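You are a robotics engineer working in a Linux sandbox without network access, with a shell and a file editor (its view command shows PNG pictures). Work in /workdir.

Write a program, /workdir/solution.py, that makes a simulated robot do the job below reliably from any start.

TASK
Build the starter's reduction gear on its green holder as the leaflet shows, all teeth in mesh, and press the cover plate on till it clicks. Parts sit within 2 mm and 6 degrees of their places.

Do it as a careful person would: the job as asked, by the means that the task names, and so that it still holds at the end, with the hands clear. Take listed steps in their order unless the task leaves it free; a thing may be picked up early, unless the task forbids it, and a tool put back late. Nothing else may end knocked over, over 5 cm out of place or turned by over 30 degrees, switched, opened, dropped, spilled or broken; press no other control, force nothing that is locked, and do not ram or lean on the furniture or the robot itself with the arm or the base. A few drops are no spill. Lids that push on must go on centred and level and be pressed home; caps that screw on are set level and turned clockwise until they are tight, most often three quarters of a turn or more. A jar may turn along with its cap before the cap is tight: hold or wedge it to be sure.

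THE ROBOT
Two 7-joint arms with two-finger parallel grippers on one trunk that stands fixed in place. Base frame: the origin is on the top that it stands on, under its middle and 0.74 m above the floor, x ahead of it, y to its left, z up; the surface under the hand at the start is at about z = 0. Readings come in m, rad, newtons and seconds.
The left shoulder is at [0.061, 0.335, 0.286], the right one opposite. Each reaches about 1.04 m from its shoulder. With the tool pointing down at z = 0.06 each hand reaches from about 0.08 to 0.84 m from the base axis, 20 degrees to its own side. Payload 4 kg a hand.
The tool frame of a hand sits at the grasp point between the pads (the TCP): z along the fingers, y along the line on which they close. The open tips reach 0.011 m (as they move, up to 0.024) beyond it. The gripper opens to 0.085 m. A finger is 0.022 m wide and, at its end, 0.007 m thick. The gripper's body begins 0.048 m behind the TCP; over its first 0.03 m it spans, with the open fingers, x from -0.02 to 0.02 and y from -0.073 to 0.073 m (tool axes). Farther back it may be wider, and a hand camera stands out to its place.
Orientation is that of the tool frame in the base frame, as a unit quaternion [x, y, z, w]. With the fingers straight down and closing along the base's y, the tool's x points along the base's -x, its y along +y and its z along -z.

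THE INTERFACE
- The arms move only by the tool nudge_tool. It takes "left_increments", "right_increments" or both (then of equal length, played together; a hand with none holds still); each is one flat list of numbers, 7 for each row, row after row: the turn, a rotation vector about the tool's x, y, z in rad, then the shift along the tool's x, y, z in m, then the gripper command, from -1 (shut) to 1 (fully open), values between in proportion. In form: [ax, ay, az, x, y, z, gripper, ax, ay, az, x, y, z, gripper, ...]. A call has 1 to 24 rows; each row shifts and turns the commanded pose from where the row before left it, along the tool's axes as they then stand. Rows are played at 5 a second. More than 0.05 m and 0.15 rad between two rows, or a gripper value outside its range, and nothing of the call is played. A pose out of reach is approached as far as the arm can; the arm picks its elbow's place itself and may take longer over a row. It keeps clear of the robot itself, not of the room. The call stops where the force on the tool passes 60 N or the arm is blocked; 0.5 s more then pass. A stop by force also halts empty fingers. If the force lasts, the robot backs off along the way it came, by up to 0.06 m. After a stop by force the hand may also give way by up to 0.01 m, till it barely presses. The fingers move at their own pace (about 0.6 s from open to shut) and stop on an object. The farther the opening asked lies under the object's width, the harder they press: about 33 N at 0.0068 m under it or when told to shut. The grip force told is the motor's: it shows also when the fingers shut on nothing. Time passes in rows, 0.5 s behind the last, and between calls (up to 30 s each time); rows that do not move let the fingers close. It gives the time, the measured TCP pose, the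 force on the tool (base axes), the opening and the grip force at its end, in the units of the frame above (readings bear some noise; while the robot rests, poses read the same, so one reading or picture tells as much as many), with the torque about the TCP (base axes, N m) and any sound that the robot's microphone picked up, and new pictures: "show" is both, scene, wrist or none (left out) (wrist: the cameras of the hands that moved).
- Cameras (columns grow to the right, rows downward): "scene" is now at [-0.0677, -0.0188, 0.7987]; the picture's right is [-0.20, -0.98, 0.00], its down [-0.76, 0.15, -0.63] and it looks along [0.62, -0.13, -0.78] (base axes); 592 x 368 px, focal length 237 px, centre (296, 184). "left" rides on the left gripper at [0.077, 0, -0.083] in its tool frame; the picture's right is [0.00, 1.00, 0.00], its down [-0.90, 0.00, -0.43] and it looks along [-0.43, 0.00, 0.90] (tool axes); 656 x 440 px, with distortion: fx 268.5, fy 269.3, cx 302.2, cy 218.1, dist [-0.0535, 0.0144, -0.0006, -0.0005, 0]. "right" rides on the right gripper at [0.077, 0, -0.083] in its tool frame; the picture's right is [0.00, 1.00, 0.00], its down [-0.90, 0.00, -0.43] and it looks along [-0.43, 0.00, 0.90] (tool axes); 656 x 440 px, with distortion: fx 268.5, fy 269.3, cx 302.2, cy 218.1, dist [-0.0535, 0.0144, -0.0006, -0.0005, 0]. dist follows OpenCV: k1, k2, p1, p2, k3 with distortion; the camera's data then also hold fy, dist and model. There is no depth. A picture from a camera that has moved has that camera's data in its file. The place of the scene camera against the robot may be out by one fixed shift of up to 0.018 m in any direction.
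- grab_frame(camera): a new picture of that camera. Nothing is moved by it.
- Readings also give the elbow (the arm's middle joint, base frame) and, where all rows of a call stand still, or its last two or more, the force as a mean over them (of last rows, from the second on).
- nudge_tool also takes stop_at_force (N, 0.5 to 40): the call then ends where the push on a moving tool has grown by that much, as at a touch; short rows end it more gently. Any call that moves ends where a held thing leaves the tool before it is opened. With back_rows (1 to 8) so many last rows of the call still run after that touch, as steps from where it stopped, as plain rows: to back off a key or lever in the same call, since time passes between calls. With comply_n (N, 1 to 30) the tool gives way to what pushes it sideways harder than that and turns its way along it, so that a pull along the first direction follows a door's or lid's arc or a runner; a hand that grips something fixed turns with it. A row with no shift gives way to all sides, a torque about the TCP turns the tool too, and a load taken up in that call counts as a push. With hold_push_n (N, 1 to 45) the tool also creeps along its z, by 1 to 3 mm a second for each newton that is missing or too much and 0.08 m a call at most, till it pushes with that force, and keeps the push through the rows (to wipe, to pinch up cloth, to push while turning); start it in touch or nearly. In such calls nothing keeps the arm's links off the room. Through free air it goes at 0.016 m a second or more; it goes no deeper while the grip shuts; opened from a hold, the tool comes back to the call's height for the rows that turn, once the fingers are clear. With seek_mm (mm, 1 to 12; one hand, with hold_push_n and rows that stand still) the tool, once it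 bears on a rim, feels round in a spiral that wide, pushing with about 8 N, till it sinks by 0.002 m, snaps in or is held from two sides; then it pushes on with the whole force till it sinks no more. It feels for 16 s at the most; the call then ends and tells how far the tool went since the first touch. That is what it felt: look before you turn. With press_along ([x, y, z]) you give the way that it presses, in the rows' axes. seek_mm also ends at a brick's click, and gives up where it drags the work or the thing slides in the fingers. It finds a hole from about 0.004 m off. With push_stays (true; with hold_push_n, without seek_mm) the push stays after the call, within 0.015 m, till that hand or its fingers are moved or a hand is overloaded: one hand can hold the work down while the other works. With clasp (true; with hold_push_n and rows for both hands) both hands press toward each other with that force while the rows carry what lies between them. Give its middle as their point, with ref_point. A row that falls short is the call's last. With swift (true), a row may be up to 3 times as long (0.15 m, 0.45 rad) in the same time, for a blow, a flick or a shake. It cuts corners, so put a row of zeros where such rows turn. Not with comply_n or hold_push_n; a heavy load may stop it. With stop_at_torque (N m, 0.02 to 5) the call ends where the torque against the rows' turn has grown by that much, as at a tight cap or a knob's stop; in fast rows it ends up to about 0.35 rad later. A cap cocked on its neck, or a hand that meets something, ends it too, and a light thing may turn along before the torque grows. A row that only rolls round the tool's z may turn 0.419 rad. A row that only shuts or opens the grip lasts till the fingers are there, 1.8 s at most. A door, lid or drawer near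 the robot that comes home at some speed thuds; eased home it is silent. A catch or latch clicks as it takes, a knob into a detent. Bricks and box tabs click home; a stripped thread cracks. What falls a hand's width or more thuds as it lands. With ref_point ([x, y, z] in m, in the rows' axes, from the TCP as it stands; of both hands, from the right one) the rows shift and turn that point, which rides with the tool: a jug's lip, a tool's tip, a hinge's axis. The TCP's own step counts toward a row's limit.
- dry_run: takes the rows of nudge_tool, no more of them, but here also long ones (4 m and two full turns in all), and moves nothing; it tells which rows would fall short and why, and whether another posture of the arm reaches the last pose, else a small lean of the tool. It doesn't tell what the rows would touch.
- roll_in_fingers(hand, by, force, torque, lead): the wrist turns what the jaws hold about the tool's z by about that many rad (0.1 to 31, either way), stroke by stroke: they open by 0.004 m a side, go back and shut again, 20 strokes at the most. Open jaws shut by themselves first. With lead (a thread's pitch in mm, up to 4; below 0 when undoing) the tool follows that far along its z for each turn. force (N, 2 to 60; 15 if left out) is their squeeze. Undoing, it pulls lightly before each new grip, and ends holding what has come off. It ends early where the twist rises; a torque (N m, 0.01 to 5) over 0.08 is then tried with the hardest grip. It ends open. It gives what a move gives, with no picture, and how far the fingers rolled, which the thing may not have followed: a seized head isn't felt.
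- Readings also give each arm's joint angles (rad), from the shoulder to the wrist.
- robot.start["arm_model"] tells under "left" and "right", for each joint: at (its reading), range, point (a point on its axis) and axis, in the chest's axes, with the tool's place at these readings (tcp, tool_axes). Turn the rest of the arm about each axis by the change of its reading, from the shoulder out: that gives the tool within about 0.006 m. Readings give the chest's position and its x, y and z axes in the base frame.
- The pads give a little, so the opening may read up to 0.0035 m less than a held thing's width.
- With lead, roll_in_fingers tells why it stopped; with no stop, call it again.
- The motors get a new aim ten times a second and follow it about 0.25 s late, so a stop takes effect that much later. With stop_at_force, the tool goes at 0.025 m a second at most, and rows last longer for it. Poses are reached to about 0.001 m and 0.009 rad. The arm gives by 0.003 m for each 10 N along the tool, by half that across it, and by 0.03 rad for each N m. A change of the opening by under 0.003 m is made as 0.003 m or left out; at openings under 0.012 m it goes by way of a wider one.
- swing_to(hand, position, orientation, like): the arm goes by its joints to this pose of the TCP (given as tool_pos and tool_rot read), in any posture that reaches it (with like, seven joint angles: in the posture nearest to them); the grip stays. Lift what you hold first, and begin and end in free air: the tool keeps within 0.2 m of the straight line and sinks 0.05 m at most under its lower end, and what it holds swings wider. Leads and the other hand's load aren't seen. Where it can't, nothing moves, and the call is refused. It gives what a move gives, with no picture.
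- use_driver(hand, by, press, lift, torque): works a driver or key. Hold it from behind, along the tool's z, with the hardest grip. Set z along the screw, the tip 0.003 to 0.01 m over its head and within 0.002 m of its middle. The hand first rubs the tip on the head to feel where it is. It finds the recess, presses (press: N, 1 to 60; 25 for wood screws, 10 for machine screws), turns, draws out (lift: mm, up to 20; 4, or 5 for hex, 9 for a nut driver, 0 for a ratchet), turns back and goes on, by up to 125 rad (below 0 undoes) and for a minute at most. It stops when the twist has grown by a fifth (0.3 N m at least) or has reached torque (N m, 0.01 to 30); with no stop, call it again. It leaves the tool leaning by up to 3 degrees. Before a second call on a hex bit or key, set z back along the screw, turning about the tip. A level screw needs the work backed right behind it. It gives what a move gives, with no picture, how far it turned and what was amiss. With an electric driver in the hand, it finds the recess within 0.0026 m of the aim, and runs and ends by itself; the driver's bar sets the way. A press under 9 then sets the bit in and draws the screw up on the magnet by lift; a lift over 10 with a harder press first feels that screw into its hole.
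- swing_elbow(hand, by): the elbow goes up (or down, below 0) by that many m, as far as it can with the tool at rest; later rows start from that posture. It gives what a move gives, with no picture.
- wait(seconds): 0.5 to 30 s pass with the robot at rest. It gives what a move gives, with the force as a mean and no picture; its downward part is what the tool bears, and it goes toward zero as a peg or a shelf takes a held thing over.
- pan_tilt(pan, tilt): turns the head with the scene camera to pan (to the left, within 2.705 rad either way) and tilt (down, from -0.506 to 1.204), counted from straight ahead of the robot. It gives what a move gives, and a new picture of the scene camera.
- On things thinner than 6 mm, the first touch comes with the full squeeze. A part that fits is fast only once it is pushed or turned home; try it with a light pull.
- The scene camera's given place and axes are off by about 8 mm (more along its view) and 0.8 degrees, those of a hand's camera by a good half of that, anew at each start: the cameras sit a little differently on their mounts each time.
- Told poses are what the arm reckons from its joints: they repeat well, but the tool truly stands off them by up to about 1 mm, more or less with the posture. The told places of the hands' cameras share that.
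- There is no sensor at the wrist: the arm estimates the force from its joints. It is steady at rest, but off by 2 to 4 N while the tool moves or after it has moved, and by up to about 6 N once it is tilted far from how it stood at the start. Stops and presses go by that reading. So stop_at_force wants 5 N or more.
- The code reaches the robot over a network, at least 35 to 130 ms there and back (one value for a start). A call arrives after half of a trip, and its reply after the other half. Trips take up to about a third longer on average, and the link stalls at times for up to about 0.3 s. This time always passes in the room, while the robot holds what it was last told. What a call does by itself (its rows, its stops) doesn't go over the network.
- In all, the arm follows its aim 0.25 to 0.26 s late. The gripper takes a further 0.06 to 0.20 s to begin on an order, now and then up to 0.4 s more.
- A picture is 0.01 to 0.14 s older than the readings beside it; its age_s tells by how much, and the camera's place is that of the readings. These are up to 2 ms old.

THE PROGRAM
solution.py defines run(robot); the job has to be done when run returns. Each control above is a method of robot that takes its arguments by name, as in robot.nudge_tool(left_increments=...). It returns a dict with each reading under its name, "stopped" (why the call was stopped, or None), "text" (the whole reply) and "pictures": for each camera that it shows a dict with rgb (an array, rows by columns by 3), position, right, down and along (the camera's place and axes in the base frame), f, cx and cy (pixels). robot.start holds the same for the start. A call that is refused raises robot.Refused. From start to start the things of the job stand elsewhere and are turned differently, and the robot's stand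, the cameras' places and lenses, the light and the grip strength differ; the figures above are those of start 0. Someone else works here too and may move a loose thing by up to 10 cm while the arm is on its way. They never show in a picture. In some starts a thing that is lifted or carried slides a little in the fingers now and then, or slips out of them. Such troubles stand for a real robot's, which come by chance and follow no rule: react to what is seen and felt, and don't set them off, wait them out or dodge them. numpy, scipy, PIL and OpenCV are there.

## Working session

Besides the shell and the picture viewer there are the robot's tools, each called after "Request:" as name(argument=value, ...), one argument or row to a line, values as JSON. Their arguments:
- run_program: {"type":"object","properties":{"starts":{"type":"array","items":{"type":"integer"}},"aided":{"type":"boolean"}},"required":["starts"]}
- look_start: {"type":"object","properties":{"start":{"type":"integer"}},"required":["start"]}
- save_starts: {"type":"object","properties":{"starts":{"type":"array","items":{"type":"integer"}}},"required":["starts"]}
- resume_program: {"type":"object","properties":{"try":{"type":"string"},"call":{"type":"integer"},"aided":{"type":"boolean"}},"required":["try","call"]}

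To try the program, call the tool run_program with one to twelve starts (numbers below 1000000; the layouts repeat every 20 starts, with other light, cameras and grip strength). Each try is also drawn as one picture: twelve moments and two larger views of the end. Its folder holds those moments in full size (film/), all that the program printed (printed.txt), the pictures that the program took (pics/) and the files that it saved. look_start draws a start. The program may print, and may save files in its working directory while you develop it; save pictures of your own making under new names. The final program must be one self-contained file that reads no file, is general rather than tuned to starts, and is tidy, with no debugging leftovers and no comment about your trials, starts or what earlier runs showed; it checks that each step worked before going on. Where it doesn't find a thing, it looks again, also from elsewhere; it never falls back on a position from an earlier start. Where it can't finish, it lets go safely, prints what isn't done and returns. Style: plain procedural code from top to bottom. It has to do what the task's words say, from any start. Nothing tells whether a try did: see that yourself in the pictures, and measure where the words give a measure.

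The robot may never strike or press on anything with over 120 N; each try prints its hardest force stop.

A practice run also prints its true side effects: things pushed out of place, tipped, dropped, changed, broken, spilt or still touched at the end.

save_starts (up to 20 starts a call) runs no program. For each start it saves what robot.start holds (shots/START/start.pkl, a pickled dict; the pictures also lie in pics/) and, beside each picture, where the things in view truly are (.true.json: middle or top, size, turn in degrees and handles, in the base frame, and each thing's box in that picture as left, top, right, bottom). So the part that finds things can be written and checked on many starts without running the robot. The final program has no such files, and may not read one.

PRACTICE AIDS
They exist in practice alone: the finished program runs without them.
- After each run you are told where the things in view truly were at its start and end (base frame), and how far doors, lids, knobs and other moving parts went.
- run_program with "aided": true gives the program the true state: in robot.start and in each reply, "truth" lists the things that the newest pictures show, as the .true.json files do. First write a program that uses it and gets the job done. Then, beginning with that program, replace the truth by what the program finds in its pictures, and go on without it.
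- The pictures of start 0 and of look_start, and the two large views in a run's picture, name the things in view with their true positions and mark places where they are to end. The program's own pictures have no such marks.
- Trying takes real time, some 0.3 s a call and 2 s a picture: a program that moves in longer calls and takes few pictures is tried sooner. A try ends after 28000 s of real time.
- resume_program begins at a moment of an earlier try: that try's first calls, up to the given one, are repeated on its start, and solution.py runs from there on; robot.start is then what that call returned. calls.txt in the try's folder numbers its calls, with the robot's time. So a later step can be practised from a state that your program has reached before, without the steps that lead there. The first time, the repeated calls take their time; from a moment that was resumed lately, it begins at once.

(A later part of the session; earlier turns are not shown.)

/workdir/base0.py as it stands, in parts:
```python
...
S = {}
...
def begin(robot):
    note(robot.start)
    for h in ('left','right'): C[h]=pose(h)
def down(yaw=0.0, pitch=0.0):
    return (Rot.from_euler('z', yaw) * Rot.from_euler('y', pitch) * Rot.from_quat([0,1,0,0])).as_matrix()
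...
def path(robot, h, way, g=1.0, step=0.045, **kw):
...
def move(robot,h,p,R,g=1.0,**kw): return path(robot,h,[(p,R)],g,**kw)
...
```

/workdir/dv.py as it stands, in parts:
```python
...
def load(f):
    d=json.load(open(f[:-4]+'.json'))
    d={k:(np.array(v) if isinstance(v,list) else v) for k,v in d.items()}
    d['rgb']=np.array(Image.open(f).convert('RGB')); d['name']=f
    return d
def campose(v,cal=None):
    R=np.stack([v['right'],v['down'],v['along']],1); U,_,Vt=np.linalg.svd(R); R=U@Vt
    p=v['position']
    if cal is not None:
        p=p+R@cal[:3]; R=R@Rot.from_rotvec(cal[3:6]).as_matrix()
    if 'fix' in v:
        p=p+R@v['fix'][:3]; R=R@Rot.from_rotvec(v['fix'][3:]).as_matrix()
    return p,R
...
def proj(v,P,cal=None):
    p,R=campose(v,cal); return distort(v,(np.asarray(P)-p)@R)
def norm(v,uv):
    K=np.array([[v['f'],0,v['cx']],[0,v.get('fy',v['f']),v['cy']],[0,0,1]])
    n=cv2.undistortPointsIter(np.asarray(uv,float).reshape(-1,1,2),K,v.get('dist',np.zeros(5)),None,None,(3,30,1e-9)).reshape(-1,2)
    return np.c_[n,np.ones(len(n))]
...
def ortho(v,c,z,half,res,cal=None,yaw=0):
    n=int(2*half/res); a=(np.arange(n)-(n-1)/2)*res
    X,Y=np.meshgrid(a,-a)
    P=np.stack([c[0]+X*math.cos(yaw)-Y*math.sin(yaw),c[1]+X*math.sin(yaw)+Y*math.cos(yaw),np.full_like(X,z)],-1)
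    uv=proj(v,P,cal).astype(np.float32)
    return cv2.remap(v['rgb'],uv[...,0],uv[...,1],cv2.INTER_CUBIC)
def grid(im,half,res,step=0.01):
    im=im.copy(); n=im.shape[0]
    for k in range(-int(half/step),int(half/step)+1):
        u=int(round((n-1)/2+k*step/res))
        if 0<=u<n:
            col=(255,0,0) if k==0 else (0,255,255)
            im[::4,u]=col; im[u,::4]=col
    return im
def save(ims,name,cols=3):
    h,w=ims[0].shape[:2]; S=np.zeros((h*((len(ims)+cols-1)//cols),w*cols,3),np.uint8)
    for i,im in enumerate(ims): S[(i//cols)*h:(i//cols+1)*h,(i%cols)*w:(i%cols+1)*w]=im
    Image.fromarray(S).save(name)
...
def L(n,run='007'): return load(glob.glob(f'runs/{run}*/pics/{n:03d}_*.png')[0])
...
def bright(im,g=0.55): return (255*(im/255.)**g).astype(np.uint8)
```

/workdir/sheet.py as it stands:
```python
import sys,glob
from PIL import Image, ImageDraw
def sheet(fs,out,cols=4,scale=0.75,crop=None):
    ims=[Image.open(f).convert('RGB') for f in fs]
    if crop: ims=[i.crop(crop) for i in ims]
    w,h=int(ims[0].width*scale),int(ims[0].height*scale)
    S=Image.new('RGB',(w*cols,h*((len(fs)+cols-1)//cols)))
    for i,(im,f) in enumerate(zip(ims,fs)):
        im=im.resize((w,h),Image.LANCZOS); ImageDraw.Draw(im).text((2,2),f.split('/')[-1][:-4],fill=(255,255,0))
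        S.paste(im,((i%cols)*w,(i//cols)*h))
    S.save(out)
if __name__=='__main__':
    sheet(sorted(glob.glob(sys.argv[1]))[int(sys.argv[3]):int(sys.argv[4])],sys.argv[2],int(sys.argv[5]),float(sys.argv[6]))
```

```bash
cd /workdir; cat > m7.py <<'E'
from mod import *
cal={k:v[:6] for k,v in pickle.load(open('cal1_1e-06.pkl','rb')).items()}
pickle.dump(cal,open('cal0.pkl','wb'))
R4=lambda n:L(n,'004')
hc=lambda v:cal['left' if 'left' in v['name'] else 'right']
def O(v,c,z,half,yaw=0,n=480): 
    im=ortho(v,c,z,half,2*half/n,hc(v),math.radians(yaw)); return grid(bright(im,0.75),half,2*half/n,0.01 if half>0.02 else 0.005)
ims=[O(L(28),(0.463,0.056),0.014,0.05,-96),O(L(31),(0.463,0.056),0.014,0.05,-96),O(R4(42),(0.462,-0.367),0.013,0.05),O(R4(46),(0.462,-0.367),0.013,0.05),
O(L(38),(0.504,0.296),0.068,0.03,7),O(L(40),(0.504,0.296),0.068,0.03,7),O(R4(35),(0.243,-0.255),0.012,0.015,-161),O(R4(23),(0.26,-0.311),0.014,0.015,170)]
save(ims,'pics/a.png',4)
# side elevations: vertical plane through the axis, facing the camera
def side(v,c,zc,half,n=400):
    p,_=campose(v,hc(v)); d=np.array(c)-p[:2]; d/=np.linalg.norm(d); res=2*half/n; a=(np.arange(n)-(n-1)/2)*res; X,Z=np.meshgrid(a,-a)
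    uv=proj(v,np.stack([c[0]+X*d[1],c[1]-X*d[0],zc+Z],-1),hc(v)).astype(np.float32)
    return grid(bright(cv2.remap(v['rgb'],uv[...,0],uv[...,1],cv2.INTER_CUBIC),0.6),half,res)
save([side(L(41),(0.504,0.296),0.04,0.05),side(L(43),(0.504,0.296),0.04,0.05),side(L(35),(0.463,0.144),0.08,0.025),side(L(23),(0.3222,0.113),0.02,0.05)],'pics/b.png',4)
E
python3 m7.py
```

```text
(no output)
```

View /workdir/pics/a.png

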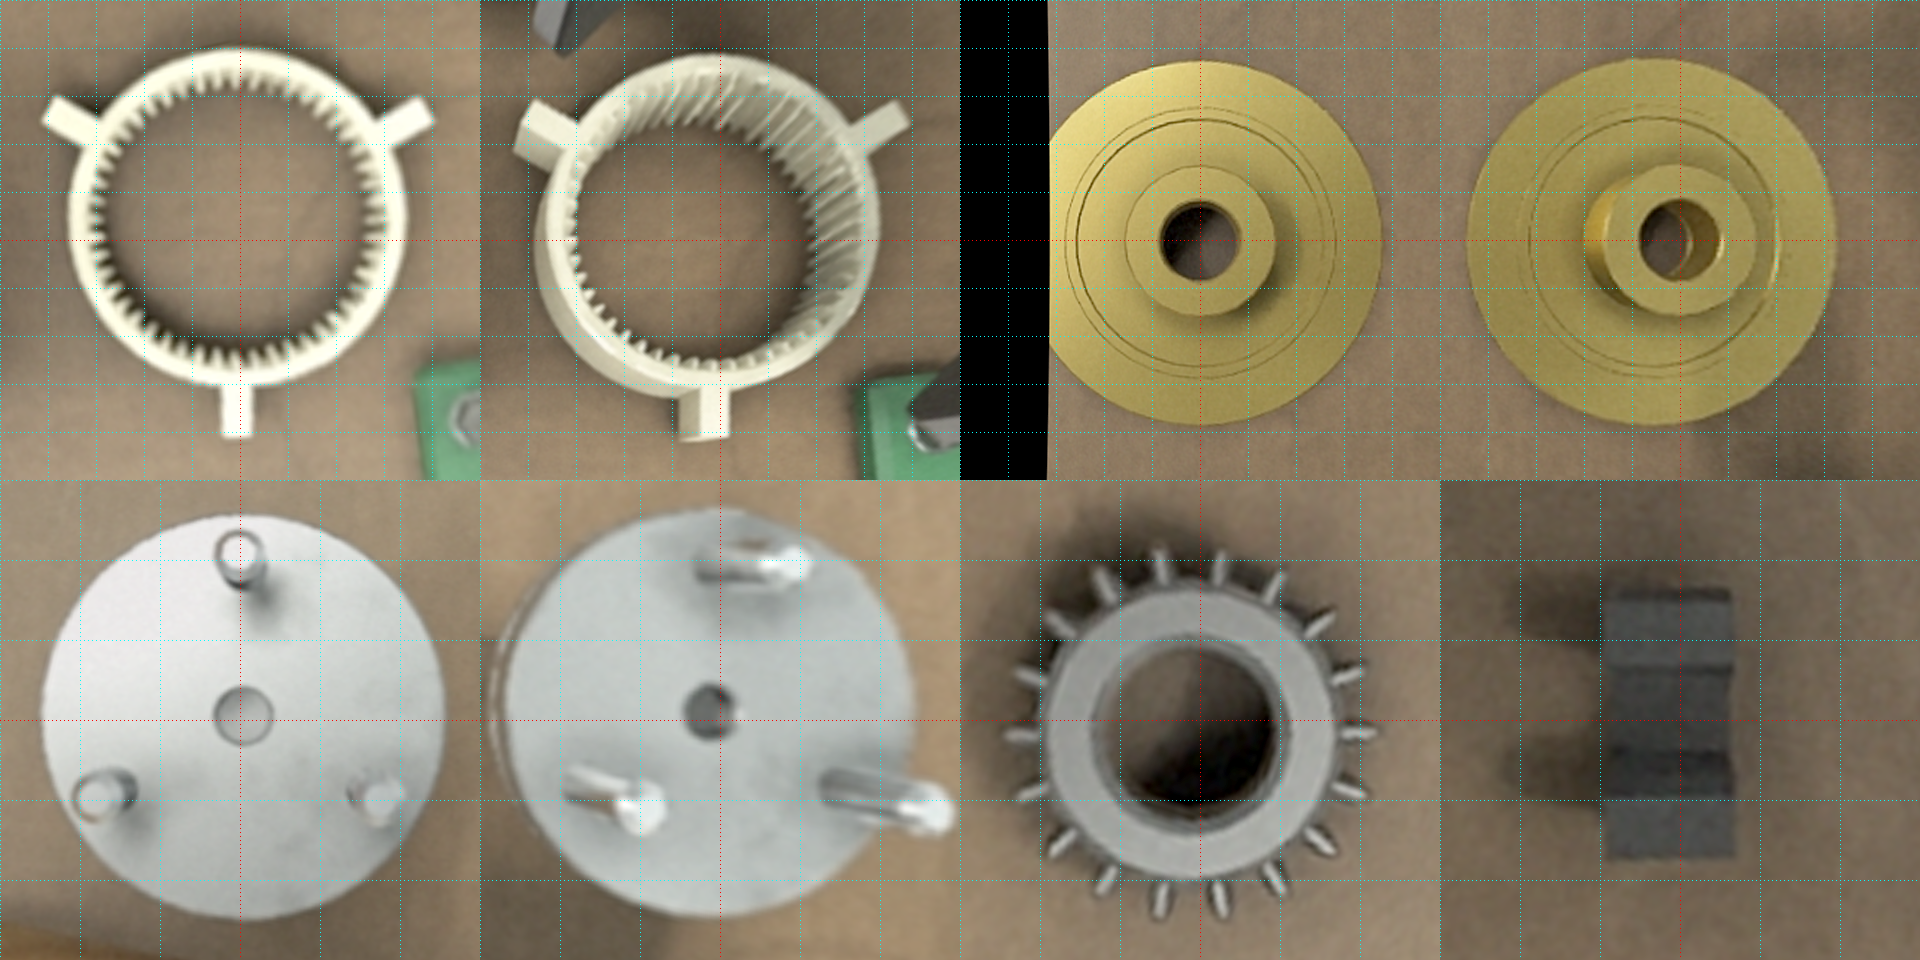

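View /workdir/pics/b.png

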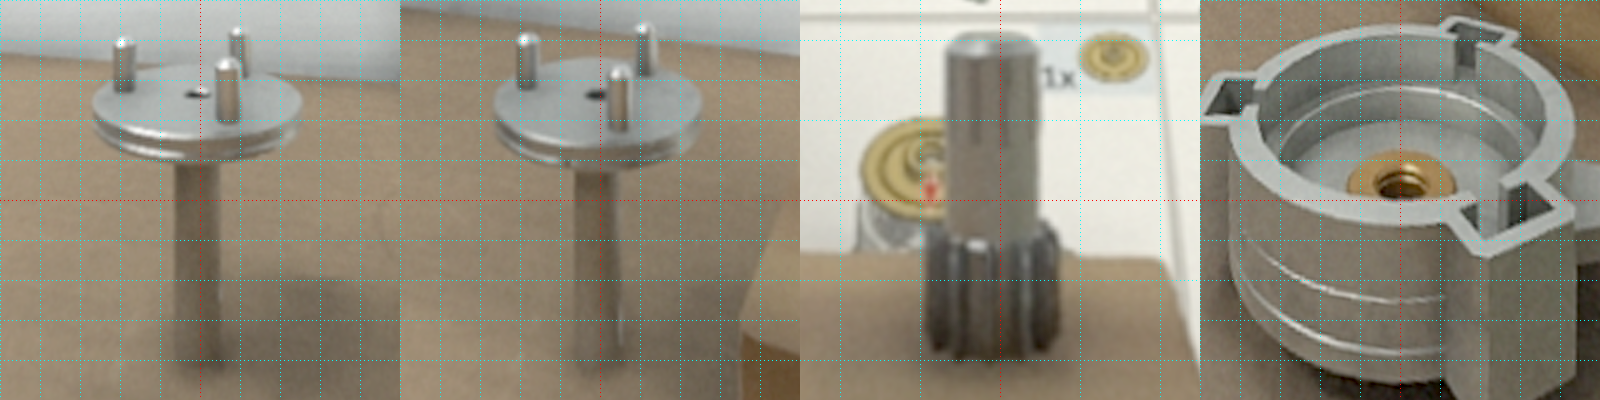

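```bash
cd /workdir
python3 -c "
from sheet import sheet
sheet([f'shots/{s}/pics/000_scene.png' for s in (18,12,11,17,10,16)],'pics/a.png',3,1.0)
import pickle
for s in range(20):
    d=pickle.load(open(f'shots/{s}/start.pkl','rb'));print(s,d['left_tool_pos'],d['right_tool_pos'],d['left_tool_rot'],d['left_joint angles'][6],d['right_joint angles'][6],d['right_elbow'],d['head pan, tilt'],d['pictures']['scene']['f'])
"
```

```text
0 [0.4523, 0.084, 0.2743] [0.4638, -0.2838, 0.3118] [-0.001, 1.0, 0.0, 0.0] 2.416 2.482 [0.219, -0.4811, 0.645] [-0.201, 0.888] 237.2
1 [0.4406, 0.1311, 0.3373] [0.4779, -0.2592, 0.2888] [0.0, 1.0, 0.0, 0.0] 2.506 2.452 [0.241, -0.4611, 0.6432] [0.298, 0.991] 222.2
2 [0.4406, 0.1319, 0.2731] [0.4163, -0.1964, 0.3322] [0.0, 1.0, 0.0, 0.001] 2.424 2.484 [0.1737, -0.3931, 0.6862] [0.44, 1.101] 240.6
3 [0.4309, 0.3912, 0.3754] [0.3649, -0.0912, 0.3561] [0.001, 1.0, 0.0, 0.0] -2.896 2.412 [0.136, -0.3049, 0.699] [0.082, 1.082] 252.5
4 [0.4379, 0.1402, 0.3402] [0.4222, -0.1817, 0.3758] [0.0, 1.0, 0.0, 0.0] 2.487 2.466 [0.181, -0.3829, 0.6861] [0.401, 1.1] 247.1
5 [0.4353, 0.1485, 0.3137] [0.429, -0.1653, 0.356] [0.0, 1.0, 0.0, 0.0] 2.491 2.51 [0.1799, -0.3562, 0.6879] [-0.206, 1.133] 289.7
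6 [0.4442, 0.1191, 0.2834] [0.461, -0.287, 0.2973] [0.0, 1.0, 0.0, 0.0] 2.435 2.379 [0.2379, -0.509, 0.6231] [0.11, 1.115] 223.1
7 [0.4509, 0.0903, 0.299] [0.4578, -0.2928, 0.3587] [0.0, 1.0, 0.0, 0.0] 2.419 2.552 [0.199, -0.4719, 0.6571] [-0.127, 1.068] 233.7
8 [0.3631, 0.0987, 0.3461] [0.4931, -0.229, 0.3105] [0.0, 1.0, 0.0, 0.0] 2.421 2.443 [0.2562, -0.4351, 0.643] [0.003, 1.094] 269.6
9 [0.3667, 0.0837, 0.3563] [0.4549, -0.297, 0.2825] [0.0, 1.0, 0.0, 0.0] 2.407 2.344 [0.2391, -0.5262, 0.613] [-0.257, 1.201] 241.4
10 [0.3682, 0.078, 0.3801] [0.3574, -0.2895, 0.3512] [0.0, 1.0, 0.0, 0.0] 2.471 2.302 [0.152, -0.5271, 0.646] [-0.056, 1.127] 241.0
11 [0.5039, 0.3275, 0.313] [0.3652, -0.0914, 0.3395] [-0.001, 1.0, 0.0, 0.001] 2.618 2.426 [0.1351, -0.3011, 0.6992] [0.318, 1.201] 228.0
12 [0.3677, 0.0828, 0.3621] [0.3645, -0.2802, 0.3622] [-0.001, 1.0, 0.0, 0.001] 2.4 2.323 [0.1551, -0.5141, 0.6521] [0.314, 1.201] 225.8
13 [0.3829, 0.255, 0.3309] [0.4387, -0.1371, 0.3418] [0.0, 1.0, 0.0, 0.0] 2.82 2.461 [0.1998, -0.339, 0.683] [0.182, 1.073] 223.4
14 [0.4127, 0.2026, 0.3673] [0.493, -0.228, 0.2843] [0.0, 1.0, 0.0, 0.0] 2.459 2.447 [0.2581, -0.4321, 0.6429] [0.208, 1.038] 234.6
15 [0.4232, 0.1804, 0.375] [0.46, -0.2898, 0.302] [-0.001, 1.0, 0.0, 0.001] 2.609 2.391 [0.2341, -0.5079, 0.625] [0.393, 1.066] 244.8
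16 [0.4472, 0.3097, 0.3098] [0.3695, -0.071, 0.374] [-0.001, 1.0, 0.0, 0.001] 2.55 2.449 [0.133, -0.277, 0.6969] [-0.164, 1.201] 276.2
17 [0.4358, 0.1472, 0.2939] [0.4849, -0.2451, 0.3098] [-0.001, 1.0, 0.001, -0.002] 2.522 2.553 [0.229, -0.4238, 0.66] [0.145, 1.178] 280.0
18 [0.42, 0.1872, 0.2997] [0.4418, -0.1281, 0.3356] [0.0, 1.0, 0.0, -0.001] 2.557 2.454 [0.2041, -0.3321, 0.6808] [0.333, 1.133] 254.2
19 [0.4379, 0.3207, 0.2814] [0.3636, -0.0965, 0.3475] [0.0, 1.0, -0.002, -0.001] 2.429 2.423 [0.134, -0.3072, 0.6991] [0.002, 1.072] 304.1
```

View /workdir/pics/a.png

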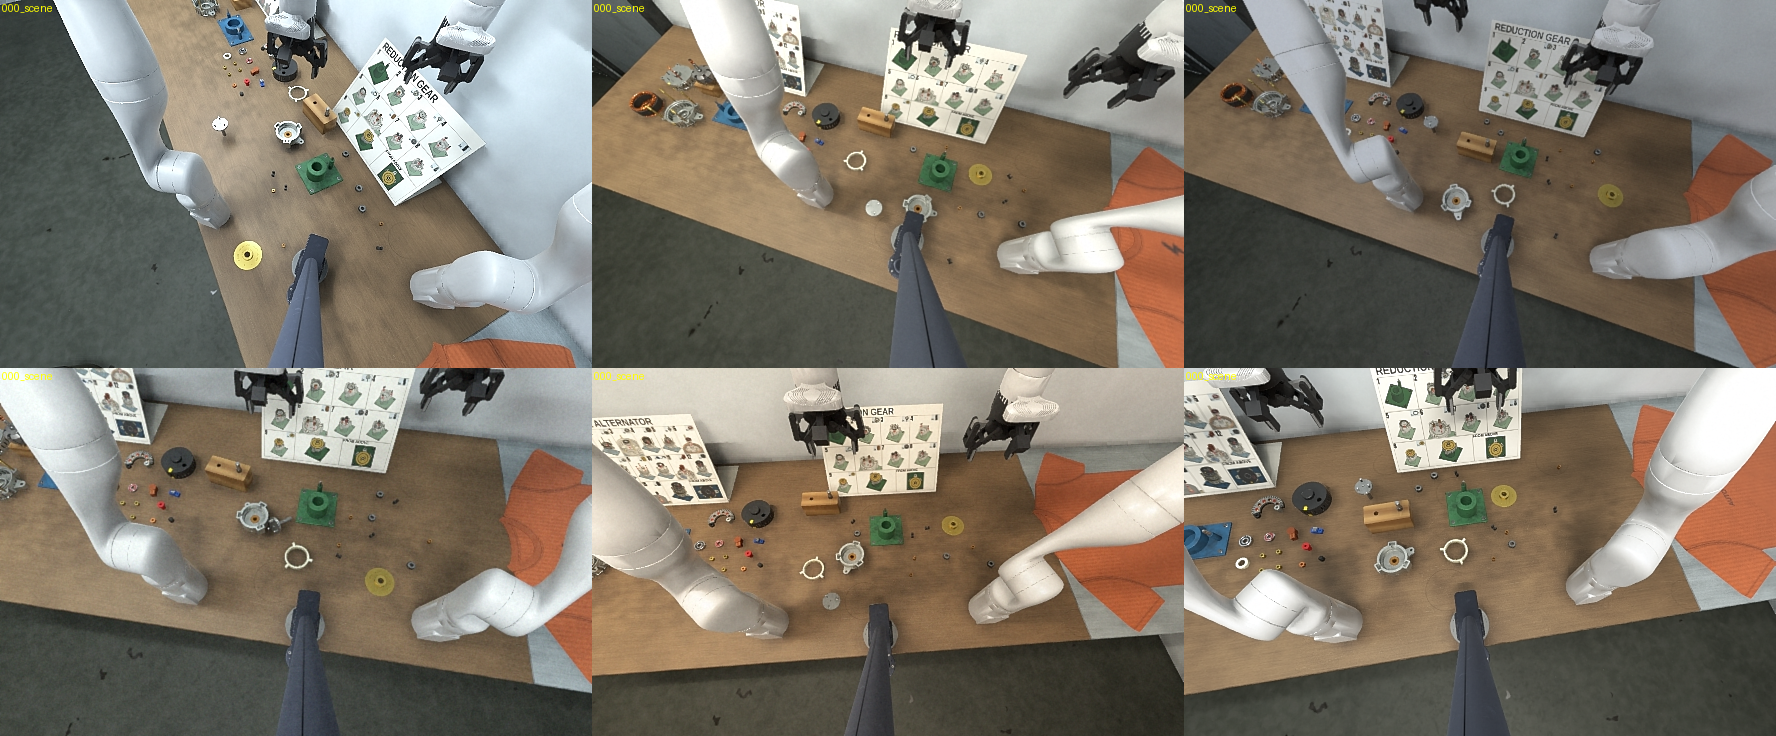

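```bash
cd /workdir; cat base0.py > solution.py; cat >> solution.py <<'E'
SG={'left':1,'right':-1}
def rot(yaw,lean=(0,0)):
    return Rot.from_rotvec([-lean[1],lean[0],0]).as_matrix()@down(yaw)
def leg(a,b,step,turn):
    n=max(1,int(math.ceil(max(np.linalg.norm(b[:3]-a[:3])/step,(abs(b[3]-a[3])+np.linalg.norm(b[4:]-a[4:]))/turn))))
    rows=[]
    for i in range(n):
        u,v=a+(b-a)*i/n,a+(b-a)*(i+1)/n
        R=rot(u[3],u[4:]); rows+=list(Rot.from_matrix(R.T@rot(v[3],v[4:])).as_rotvec())+list(R.T@(v[:3]-u[:3]))+[1]
    return [float(x) for x in rows]
def run(robot):
    begin(robot)
    park={h:np.array([0.06,SG[h]*0.61,0.33]) for h in SG}
    def go(h,p,yaw): 
        return move(robot,h,p,down(yaw),show='wrist')
    def topark(h):
        s=SG[h]; path(robot,h,[([0.35,s*0.4,0.33],down(s*1.2)),([0.25,s*0.55,0.33],down(s*2.0)),(park[h],down(s*2.8))]); print(S['r']['text'])
    out=[]
    topark('right')
    for h in ('left','right'):
        s=SG[h]
        if h=='right': path(robot,h,[([0.25,s*0.55,0.33],down(s*2.0)),([0.35,s*0.4,0.33],down(s*1.2))])
        go(h,[0.33,s*0.1,0.25],s*1.2)
        a=np.array([0.33,s*0.1,0.25,s*1.2,0,0])
        for x,y in [(0.107,-0.256),(0.054,-0.067),(0.094,-0.184),(0.101,0.021),(0.107,-0.114),(0.135,0.025),(0.087,0.167),(0.058,0.128),(-0.025,0.182),(0.162,-0.339),(0.209,-0.391),(0.172,0.255),(0.357,-0.04),(0.5,0.3)]:
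            az=math.atan2(y-s*0.333,x-0.06)
            if s*az>2: az-=s*2*math.pi
            near=min([(0,0),(0.06,0.33),(0.06,-0.33)],key=lambda c:math.hypot(x-c[0],y-c[1]))
            d=np.array([x,y])-near; d/=np.linalg.norm(d)
            for tilt in (0,0.3,0.55):
                res=''
                for k in np.arange(-0.8,5.7,0.785):
                    yaw=az+s*k
                    b=np.array([x+d[0]*0.15*math.sin(tilt),y+d[1]*0.15*math.sin(tilt),0.17,yaw,*(tilt*d)]); c=np.r_[x,y,0.03,b[3:]]
                    t=robot.dry_run(**{h+'_increments':leg(a,b,0.1,0.6)+leg(b,c,0.1,1)})['text']
                    out.append((h,x,y,tilt,k,t))
                    res+='.' if 'every' in t else ('B' if 'body' in t else 'J' if 'joint' in t else '?')
                print(h,x,y,tilt,res)
                if res.count('.')>=3: break
        if h=='left':
            path(robot,h,[([0.3,0.1,0.3],down(2.5)),([0.3,0.05,0.3],down(3.1,-0.6))],show='wrist')
            move(robot,h,[0.33,0.2,0.33],down(1.5)); topark(h)
    pickle.dump(out,open('dry.pkl','wb'))
E
```

```text
(no output)
```

Request:
run_program(
  starts=[0],
)

```text
start 0: the program ran to its end; ended at 45 s after 475 calls; force stops 0; side effects: none; picture: runs/008_start0/film.png
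truly, at the start (base frame, m): gear case middle [0.328, 0.108, 0.022], turned -125.0 degrees; planet carrier middle [0.504, 0.296, 0.04], turned 7.0 degrees; ring gear middle [0.463, 0.056, 0.007], turned -96.0 degrees; sun gear middle [0.463, 0.144, 0.08], turned -95.0 degrees; planet bush middle [0.37, -0.158, 0.006], turned -1.0 degrees; planet gear middle [0.467, -0.048, 0.006], turned 75.0 degrees; planet bush middle [0.322, -0.183, 0.006], turned -165.0 degrees; planet gear middle [0.243, -0.255, 0.006], turned -161.0 degrees; gear damper middle [0.26, -0.311, 0.007], turned 170.0 degrees; planet gear middle [0.406, -0.19, 0.006], turned 170.0 degrees; cover plate middle [0.462, -0.367, 0.007], turned -30.0 degrees; wooden shaft block middle [0.466, 0.184, 0.032], turned -95.0 degrees; gear leaflet middle [0.625, -0.002, 0.133], turned -91.0 degrees; end cover middle [0.462, 0.435, 0.024], turned -100.0 degrees; blue regulator middle [0.352, 0.421, 0.01], turned -102.0 degrees
truly, at the end (base frame, m): gear case middle [0.328, 0.108, 0.022], turned -125.0 degrees; planet carrier middle [0.504, 0.296, 0.04], turned 7.0 degrees; ring gear middle [0.463, 0.056, 0.007], turned -96.0 degrees; sun gear middle [0.463, 0.144, 0.08], turned -95.0 degrees; gear damper middle [0.201, 0.079, 0.007], turned -158.0 degrees; planet bush middle [0.37, -0.158, 0.006], turned -1.0 degrees; planet gear middle [0.467, -0.048, 0.006], turned 75.0 degrees; gear damper middle [0.227, -0.09, 0.007], turned -13.0 degrees; planet bush middle [0.322, -0.183, 0.006], turned -165.0 degrees; planet gear middle [0.243, -0.255, 0.006], turned -161.0 degrees; gear damper middle [0.26, -0.311, 0.007], turned 170.0 degrees; planet bush middle [0.193, -0.181, 0.006], turned -75.0 degrees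; planet gear middle [0.406, -0.19, 0.006], turned 170.0 degrees; cover plate middle [0.462, -0.367, 0.007], turned -30.0 degrees; gear leaflet middle [0.625, -0.002, 0.133], turned -91.0 degrees; wooden shaft block middle [0.466, 0.184, 0.032], turned -95.0 degrees
......
left 0.162 -0.339 0 J????????
left 0.162 -0.339 0.3 JJJJJJJJJ
left 0.162 -0.339 0.55 JJJJJJ?JJ
left 0.209 -0.391 0 JJJJJJJJJ
left 0.209 -0.391 0.3 JJJJJJJJJ
left 0.209 -0.391 0.55 JJJJJJJJJ
left 0.172 0.255 0 JBJJJJJJJ
left 0.172 0.255 0.3 JJJJJJJJJ
left 0.172 0.255 0.55 .........
left 0.357 -0.04 0 .........
left 0.5 0.3 0 .........
move left [0.3  0.05 0.3 ] err [-0.1  0.   0. ] [ 0.001  0.003 -0.004] None 21.6 [2.0, 1.5, 0.5] 0.0851
move left [0.33 0.2  0.33] err [-0.2 -0.1  0.1] [ 0.003 -0.003  0.003] None 24.7 [1.9, 2.0, 2.6] 0.0851
move left [0.06 0.61 0.33] err [ 1.   0.1 -0.6] [-0.001  0.004  0.002] None 29.4 [0.5, 0.8, 0.2] 0.0851
time: 29.4
left_tool_pos: [0.061, 0.6101, 0.3294]
left_tool_rot: [0.985, -0.171, 0.002, 0.001]
left_ft_force: [0.5, 0.8, 0.2]
left_torque: [-0.13, 0.04, -0.08]
left_width: 0.0851
left_finger_force: 0.1
left_joint angles: [-0.691, -0.122, 0.791, 1.868, 0.086, 1.363, 1.803]
left_elbow: [0.019, 0.3061, 0.7039]
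right_tool_pos: [0.06, -0.6105, 0.3303]
right_tool_rot: [0.986, 0.169, 0.0, 0.002]
right_ft_force: [1.6, 0.5, 0.4]
right_torque: [0.24, 0.15, 0.02]
right_width: 0.0851
right_finger_force: 0.1
right_joint angles: [-2.185, -0.061, -0.56, 1.833, -0.035, 1.358, 1.974]
right_elbow: [0.0722, -0.3019, 0.7061]
left joints allow a turn about the tool's z of: [2.443, -4.887]
chest position: [-0.0, -0.0001, 0.2856]
chest axes: [[1.0, 0.0, 0.0], [0.0, 1.0, 0.0], [0.0, 0.0, 1.0]]
head pan, tilt: [-0.201, 0.888]
move right [ 0.35 -0.4   0.33] err [ 0.3 -0.1  0.6] [-0.001 -0.002 -0.002] None 32.6 [0.1, -0.7, 0.8] 0.0851
move right [ 0.33 -0.1   0.25] err [ 0.2 -0.1 -0.3] [ 0.002 -0.008 -0.001] None 34.5 [1.5, 0.8, -0.7] 0.0851
right 0.107 -0.256 0 BBBBJJJBB
right 0.107 -0.256 0.3 JJJBJJJBJ
right 0.107 -0.256 0.55 JJBB..BB.
right 0.054 -0.067 0 JJBBB.BB.
right 0.054 -0.067 0.3 JJJJJJJJJ
right 0.054 -0.067 0.55 JJJJJJJJJ
right 0.094 -0.184 0 JBJJJJJJJ
right 0.094 -0.184 0.3 JJ.......
right 0.101 0.021 0 JJ...B...
right 0.107 -0.114 0 JJJJBBBBB
right 0.107 -0.114 0.3 JJJJJJJJJ
right 0.107 -0.114 0.55 JJJJJJJJJ
right 0.135 0.025 0 JJ.......
right 0.087 0.167 0 JJ....B..
right 0.058 0.128 0 JJ....B..
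right -0.025 0.182 0 JJ....BBB
right 0.162 -0.339 0 BBJBJJJBJ
right 0.162 -0.339 0.3 JJJJJJJJJ
right 0.162 -0.339 0.55 JJ.B...B.
right 0.209 -0.391 0 JJJJJJJJJ
right 0.209 -0.391 0.3 JJJ......
right 0.172 0.255 0 JJ.??....
right 0.357 -0.04 0 JJ.......
right 0.5 0.3 0 JJJJJJJJJ
right 0.5 0.3 0.3 JJJJJJJJJ
right 0.5 0.3 0.55 JJJJJJJJJ
```

```bash
cd /workdir; grep -E '^(left|right) -?0|joint angles|elbow|^move' runs/008*/printed.txt; python3 -c "
import pickle,glob,re,collections
o=pickle.load(open(glob.glob('runs/008*/dry.pkl')[0],'rb'))
c=collections.Counter(re.sub(r'-?[0-9.]+','#',t[-1])[:230] for t in o)
for k,v in c.most_common(12): print(v,k)
"; ls runs/008*/pics
```

```text
move right [ 0.06 -0.61  0.33] err [-0.6 -0.7  0.2] [-0.003  0.004  0.004] None 4.9 [1.6, 0.4, 0.4] 0.0851
left_joint angles: [0.267, 0.435, -0.443, 1.456, 0.188, 1.293, 2.414]
left_elbow: [0.2299, 0.2901, 0.669]
right_joint angles: [-2.189, -0.061, -0.56, 1.833, -0.037, 1.358, 1.974]
right_elbow: [0.0711, -0.303, 0.7058]
move left [0.33 0.1  0.25] err [-0.1  0.   0.2] [ 0.001 -0.002 -0.004] None 7.3 [1.3, -0.5, 2.1] 0.0851
left 0.107 -0.256 0 J????????
left 0.107 -0.256 0.3 J.BB?BBB.
left 0.107 -0.256 0.55 J.BB..BB.
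left 0.054 -0.067 0 B.BBB..BB
left 0.094 -0.184 0 .........
left 0.101 0.021 0 .B.B.B...
left 0.107 -0.114 0 .........
left 0.135 0.025 0 .........
left 0.087 0.167 0 JJJJJJJJJ
left 0.087 0.167 0.3 .........
left 0.058 0.128 0 JJJJJJJJJ
left 0.058 0.128 0.3 JJJJJJJJJ
left 0.058 0.128 0.55 JBJJJJJJJ
left -0.025 0.182 0 JJJJJJJJJ
left -0.025 0.182 0.3 BB.......
left 0.162 -0.339 0 J????????
left 0.162 -0.339 0.3 JJJJJJJJJ
left 0.162 -0.339 0.55 JJJJJJ?JJ
left 0.209 -0.391 0 JJJJJJJJJ
left 0.209 -0.391 0.3 JJJJJJJJJ
left 0.209 -0.391 0.55 JJJJJJJJJ
left 0.172 0.255 0 JBJJJJJJJ
left 0.172 0.255 0.3 JJJJJJJJJ
left 0.172 0.255 0.55 .........
left 0.357 -0.04 0 .........
left 0.5 0.3 0 .........
move left [0.3  0.05 0.3 ] err [-0.1  0.   0. ] [ 0.001  0.003 -0.004] None 21.6 [2.0, 1.5, 0.5] 0.0851
move left [0.33 0.2  0.33] err [-0.2 -0.1  0.1] [ 0.003 -0.003  0.003] None 24.7 [1.9, 2.0, 2.6] 0.0851
move left [0.06 0.61 0.33] err [ 1.   0.1 -0.6] [-0.001  0.004  0.002] None 29.4 [0.5, 0.8, 0.2] 0.0851
left_joint angles: [-0.691, -0.122, 0.791, 1.868, 0.086, 1.363, 1.803]
left_elbow: [0.019, 0.3061, 0.7039]
right_joint angles: [-2.185, -0.061, -0.56, 1.833, -0.035, 1.358, 1.974]
right_elbow: [0.0722, -0.3019, 0.7061]
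move right [ 0.35 -0.4   0.33] err [ 0.3 -0.1  0.6] [-0.001 -0.002 -0.002] None 32.6 [0.1, -0.7, 0.8] 0.0851
move right [ 0.33 -0.1   0.25] err [ 0.2 -0.1 -0.3] [ 0.002 -0.008 -0.001] None 34.5 [1.5, 0.8, -0.7] 0.0851
right 0.107 -0.256 0 BBBBJJJBB
right 0.107 -0.256 0.3 JJJBJJJBJ
right 0.107 -0.256 0.55 JJBB..BB.
right 0.054 -0.067 0 JJBBB.BB.
right 0.054 -0.067 0.3 JJJJJJJJJ
right 0.054 -0.067 0.55 JJJJJJJJJ
right 0.094 -0.184 0 JBJJJJJJJ
right 0.094 -0.184 0.3 JJ.......
right 0.101 0.021 0 JJ...B...
right 0.107 -0.114 0 JJJJBBBBB
right 0.107 -0.114 0.3 JJJJJJJJJ
right 0.107 -0.114 0.55 JJJJJJJJJ
right 0.135 0.025 0 JJ.......
right 0.087 0.167 0 JJ....B..
right 0.058 0.128 0 JJ....B..
right -0.025 0.182 0 JJ....BBB
right 0.162 -0.339 0 BBJBJJJBJ
right 0.162 -0.339 0.3 JJJJJJJJJ
right 0.162 -0.339 0.55 JJ.B...B.
right 0.209 -0.391 0 JJJJJJJJJ
right 0.209 -0.391 0.3 JJJ......
right 0.172 0.255 0 JJ.??....
right 0.357 -0.04 0 JJ.......
right 0.5 0.3 0 JJJJJJJJJ
right 0.5 0.3 0.3 JJJJJJJJJ
right 0.5 0.3 0.55 JJJJJJJJJ
149 every row is in reach
30 right hand would fall short: row #, # (row #: joint # at its end (# is at the shoulder); short by # m and # rad; no clear posture reaches the last pose from here; it does with the tool turned by [#, #, #] rad about the base axes)
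21 left hand would fall short: row #, #, #, # (row #: joint # at its end (# is at the shoulder); short by # m and # rad; no clear posture reaches the last pose from here; it does with the tool turned by [#, #, #] rad about the base a
21 right hand would fall short: row #, #, # (row #: joint # at its end (# is at the shoulder); short by # m and # rad; no clear posture reaches the last pose from here; it does with the tool turned by [#, #, #] rad about the base axe
18 left hand would fall short: row #, # (row #: joint # at its end (# is at the shoulder); short by # m and # rad; no clear posture reaches the last pose from here; it does with the tool turned by [#, #, #] rad about the base axes)
18 left hand would fall short: row #, #, # (row #: joint # at its end (# is at the shoulder); short by # m and # rad; no clear posture reaches the last pose from here; it does with the tool turned by [#, #, #] rad about the base axes
16 left hand would fall short: row # (row #: joint # at its end (# is at the shoulder); short by # m and # rad; no clear posture reaches the last pose from here; it does with the tool turned by [#, #, #] rad about the base axes)
13 left hand would fall short: row #, #, # (row #: joint # at its end (# is at the shoulder); short by # m and # rad; another posture of the arm reaches the last pose)
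13 right hand would fall short: row #, #, #, # (row #: joint # at its end (# is at the shoulder); short by # m and # rad; no clear posture reaches the last pose from here; it does with the tool turned by [#, #, #] rad about the base 
12 right hand would fall short: row # (row #: the arm would meet the robot's body; short by # m and # rad; no clear posture reaches the last pose from here; it does with the tool turned by [#, #, #] rad about the base axes)
11 right hand would fall short: row #, #, # (row #: joint #, # at its end (# is at the shoulder); short by # m and # rad; another posture of the arm reaches the last pose)
9 left hand would fall short: row #, #, # (row #: the arm would meet the other arm; short by # m and # rad; no clear posture reaches the last pose from here)
000_left.json
000_left.png
000_right.json
000_right.png
000_scene.json
000_scene.png
002_left.json
002_left.png
240_left.json
240_left.png
246_right.json
246_right.png
```

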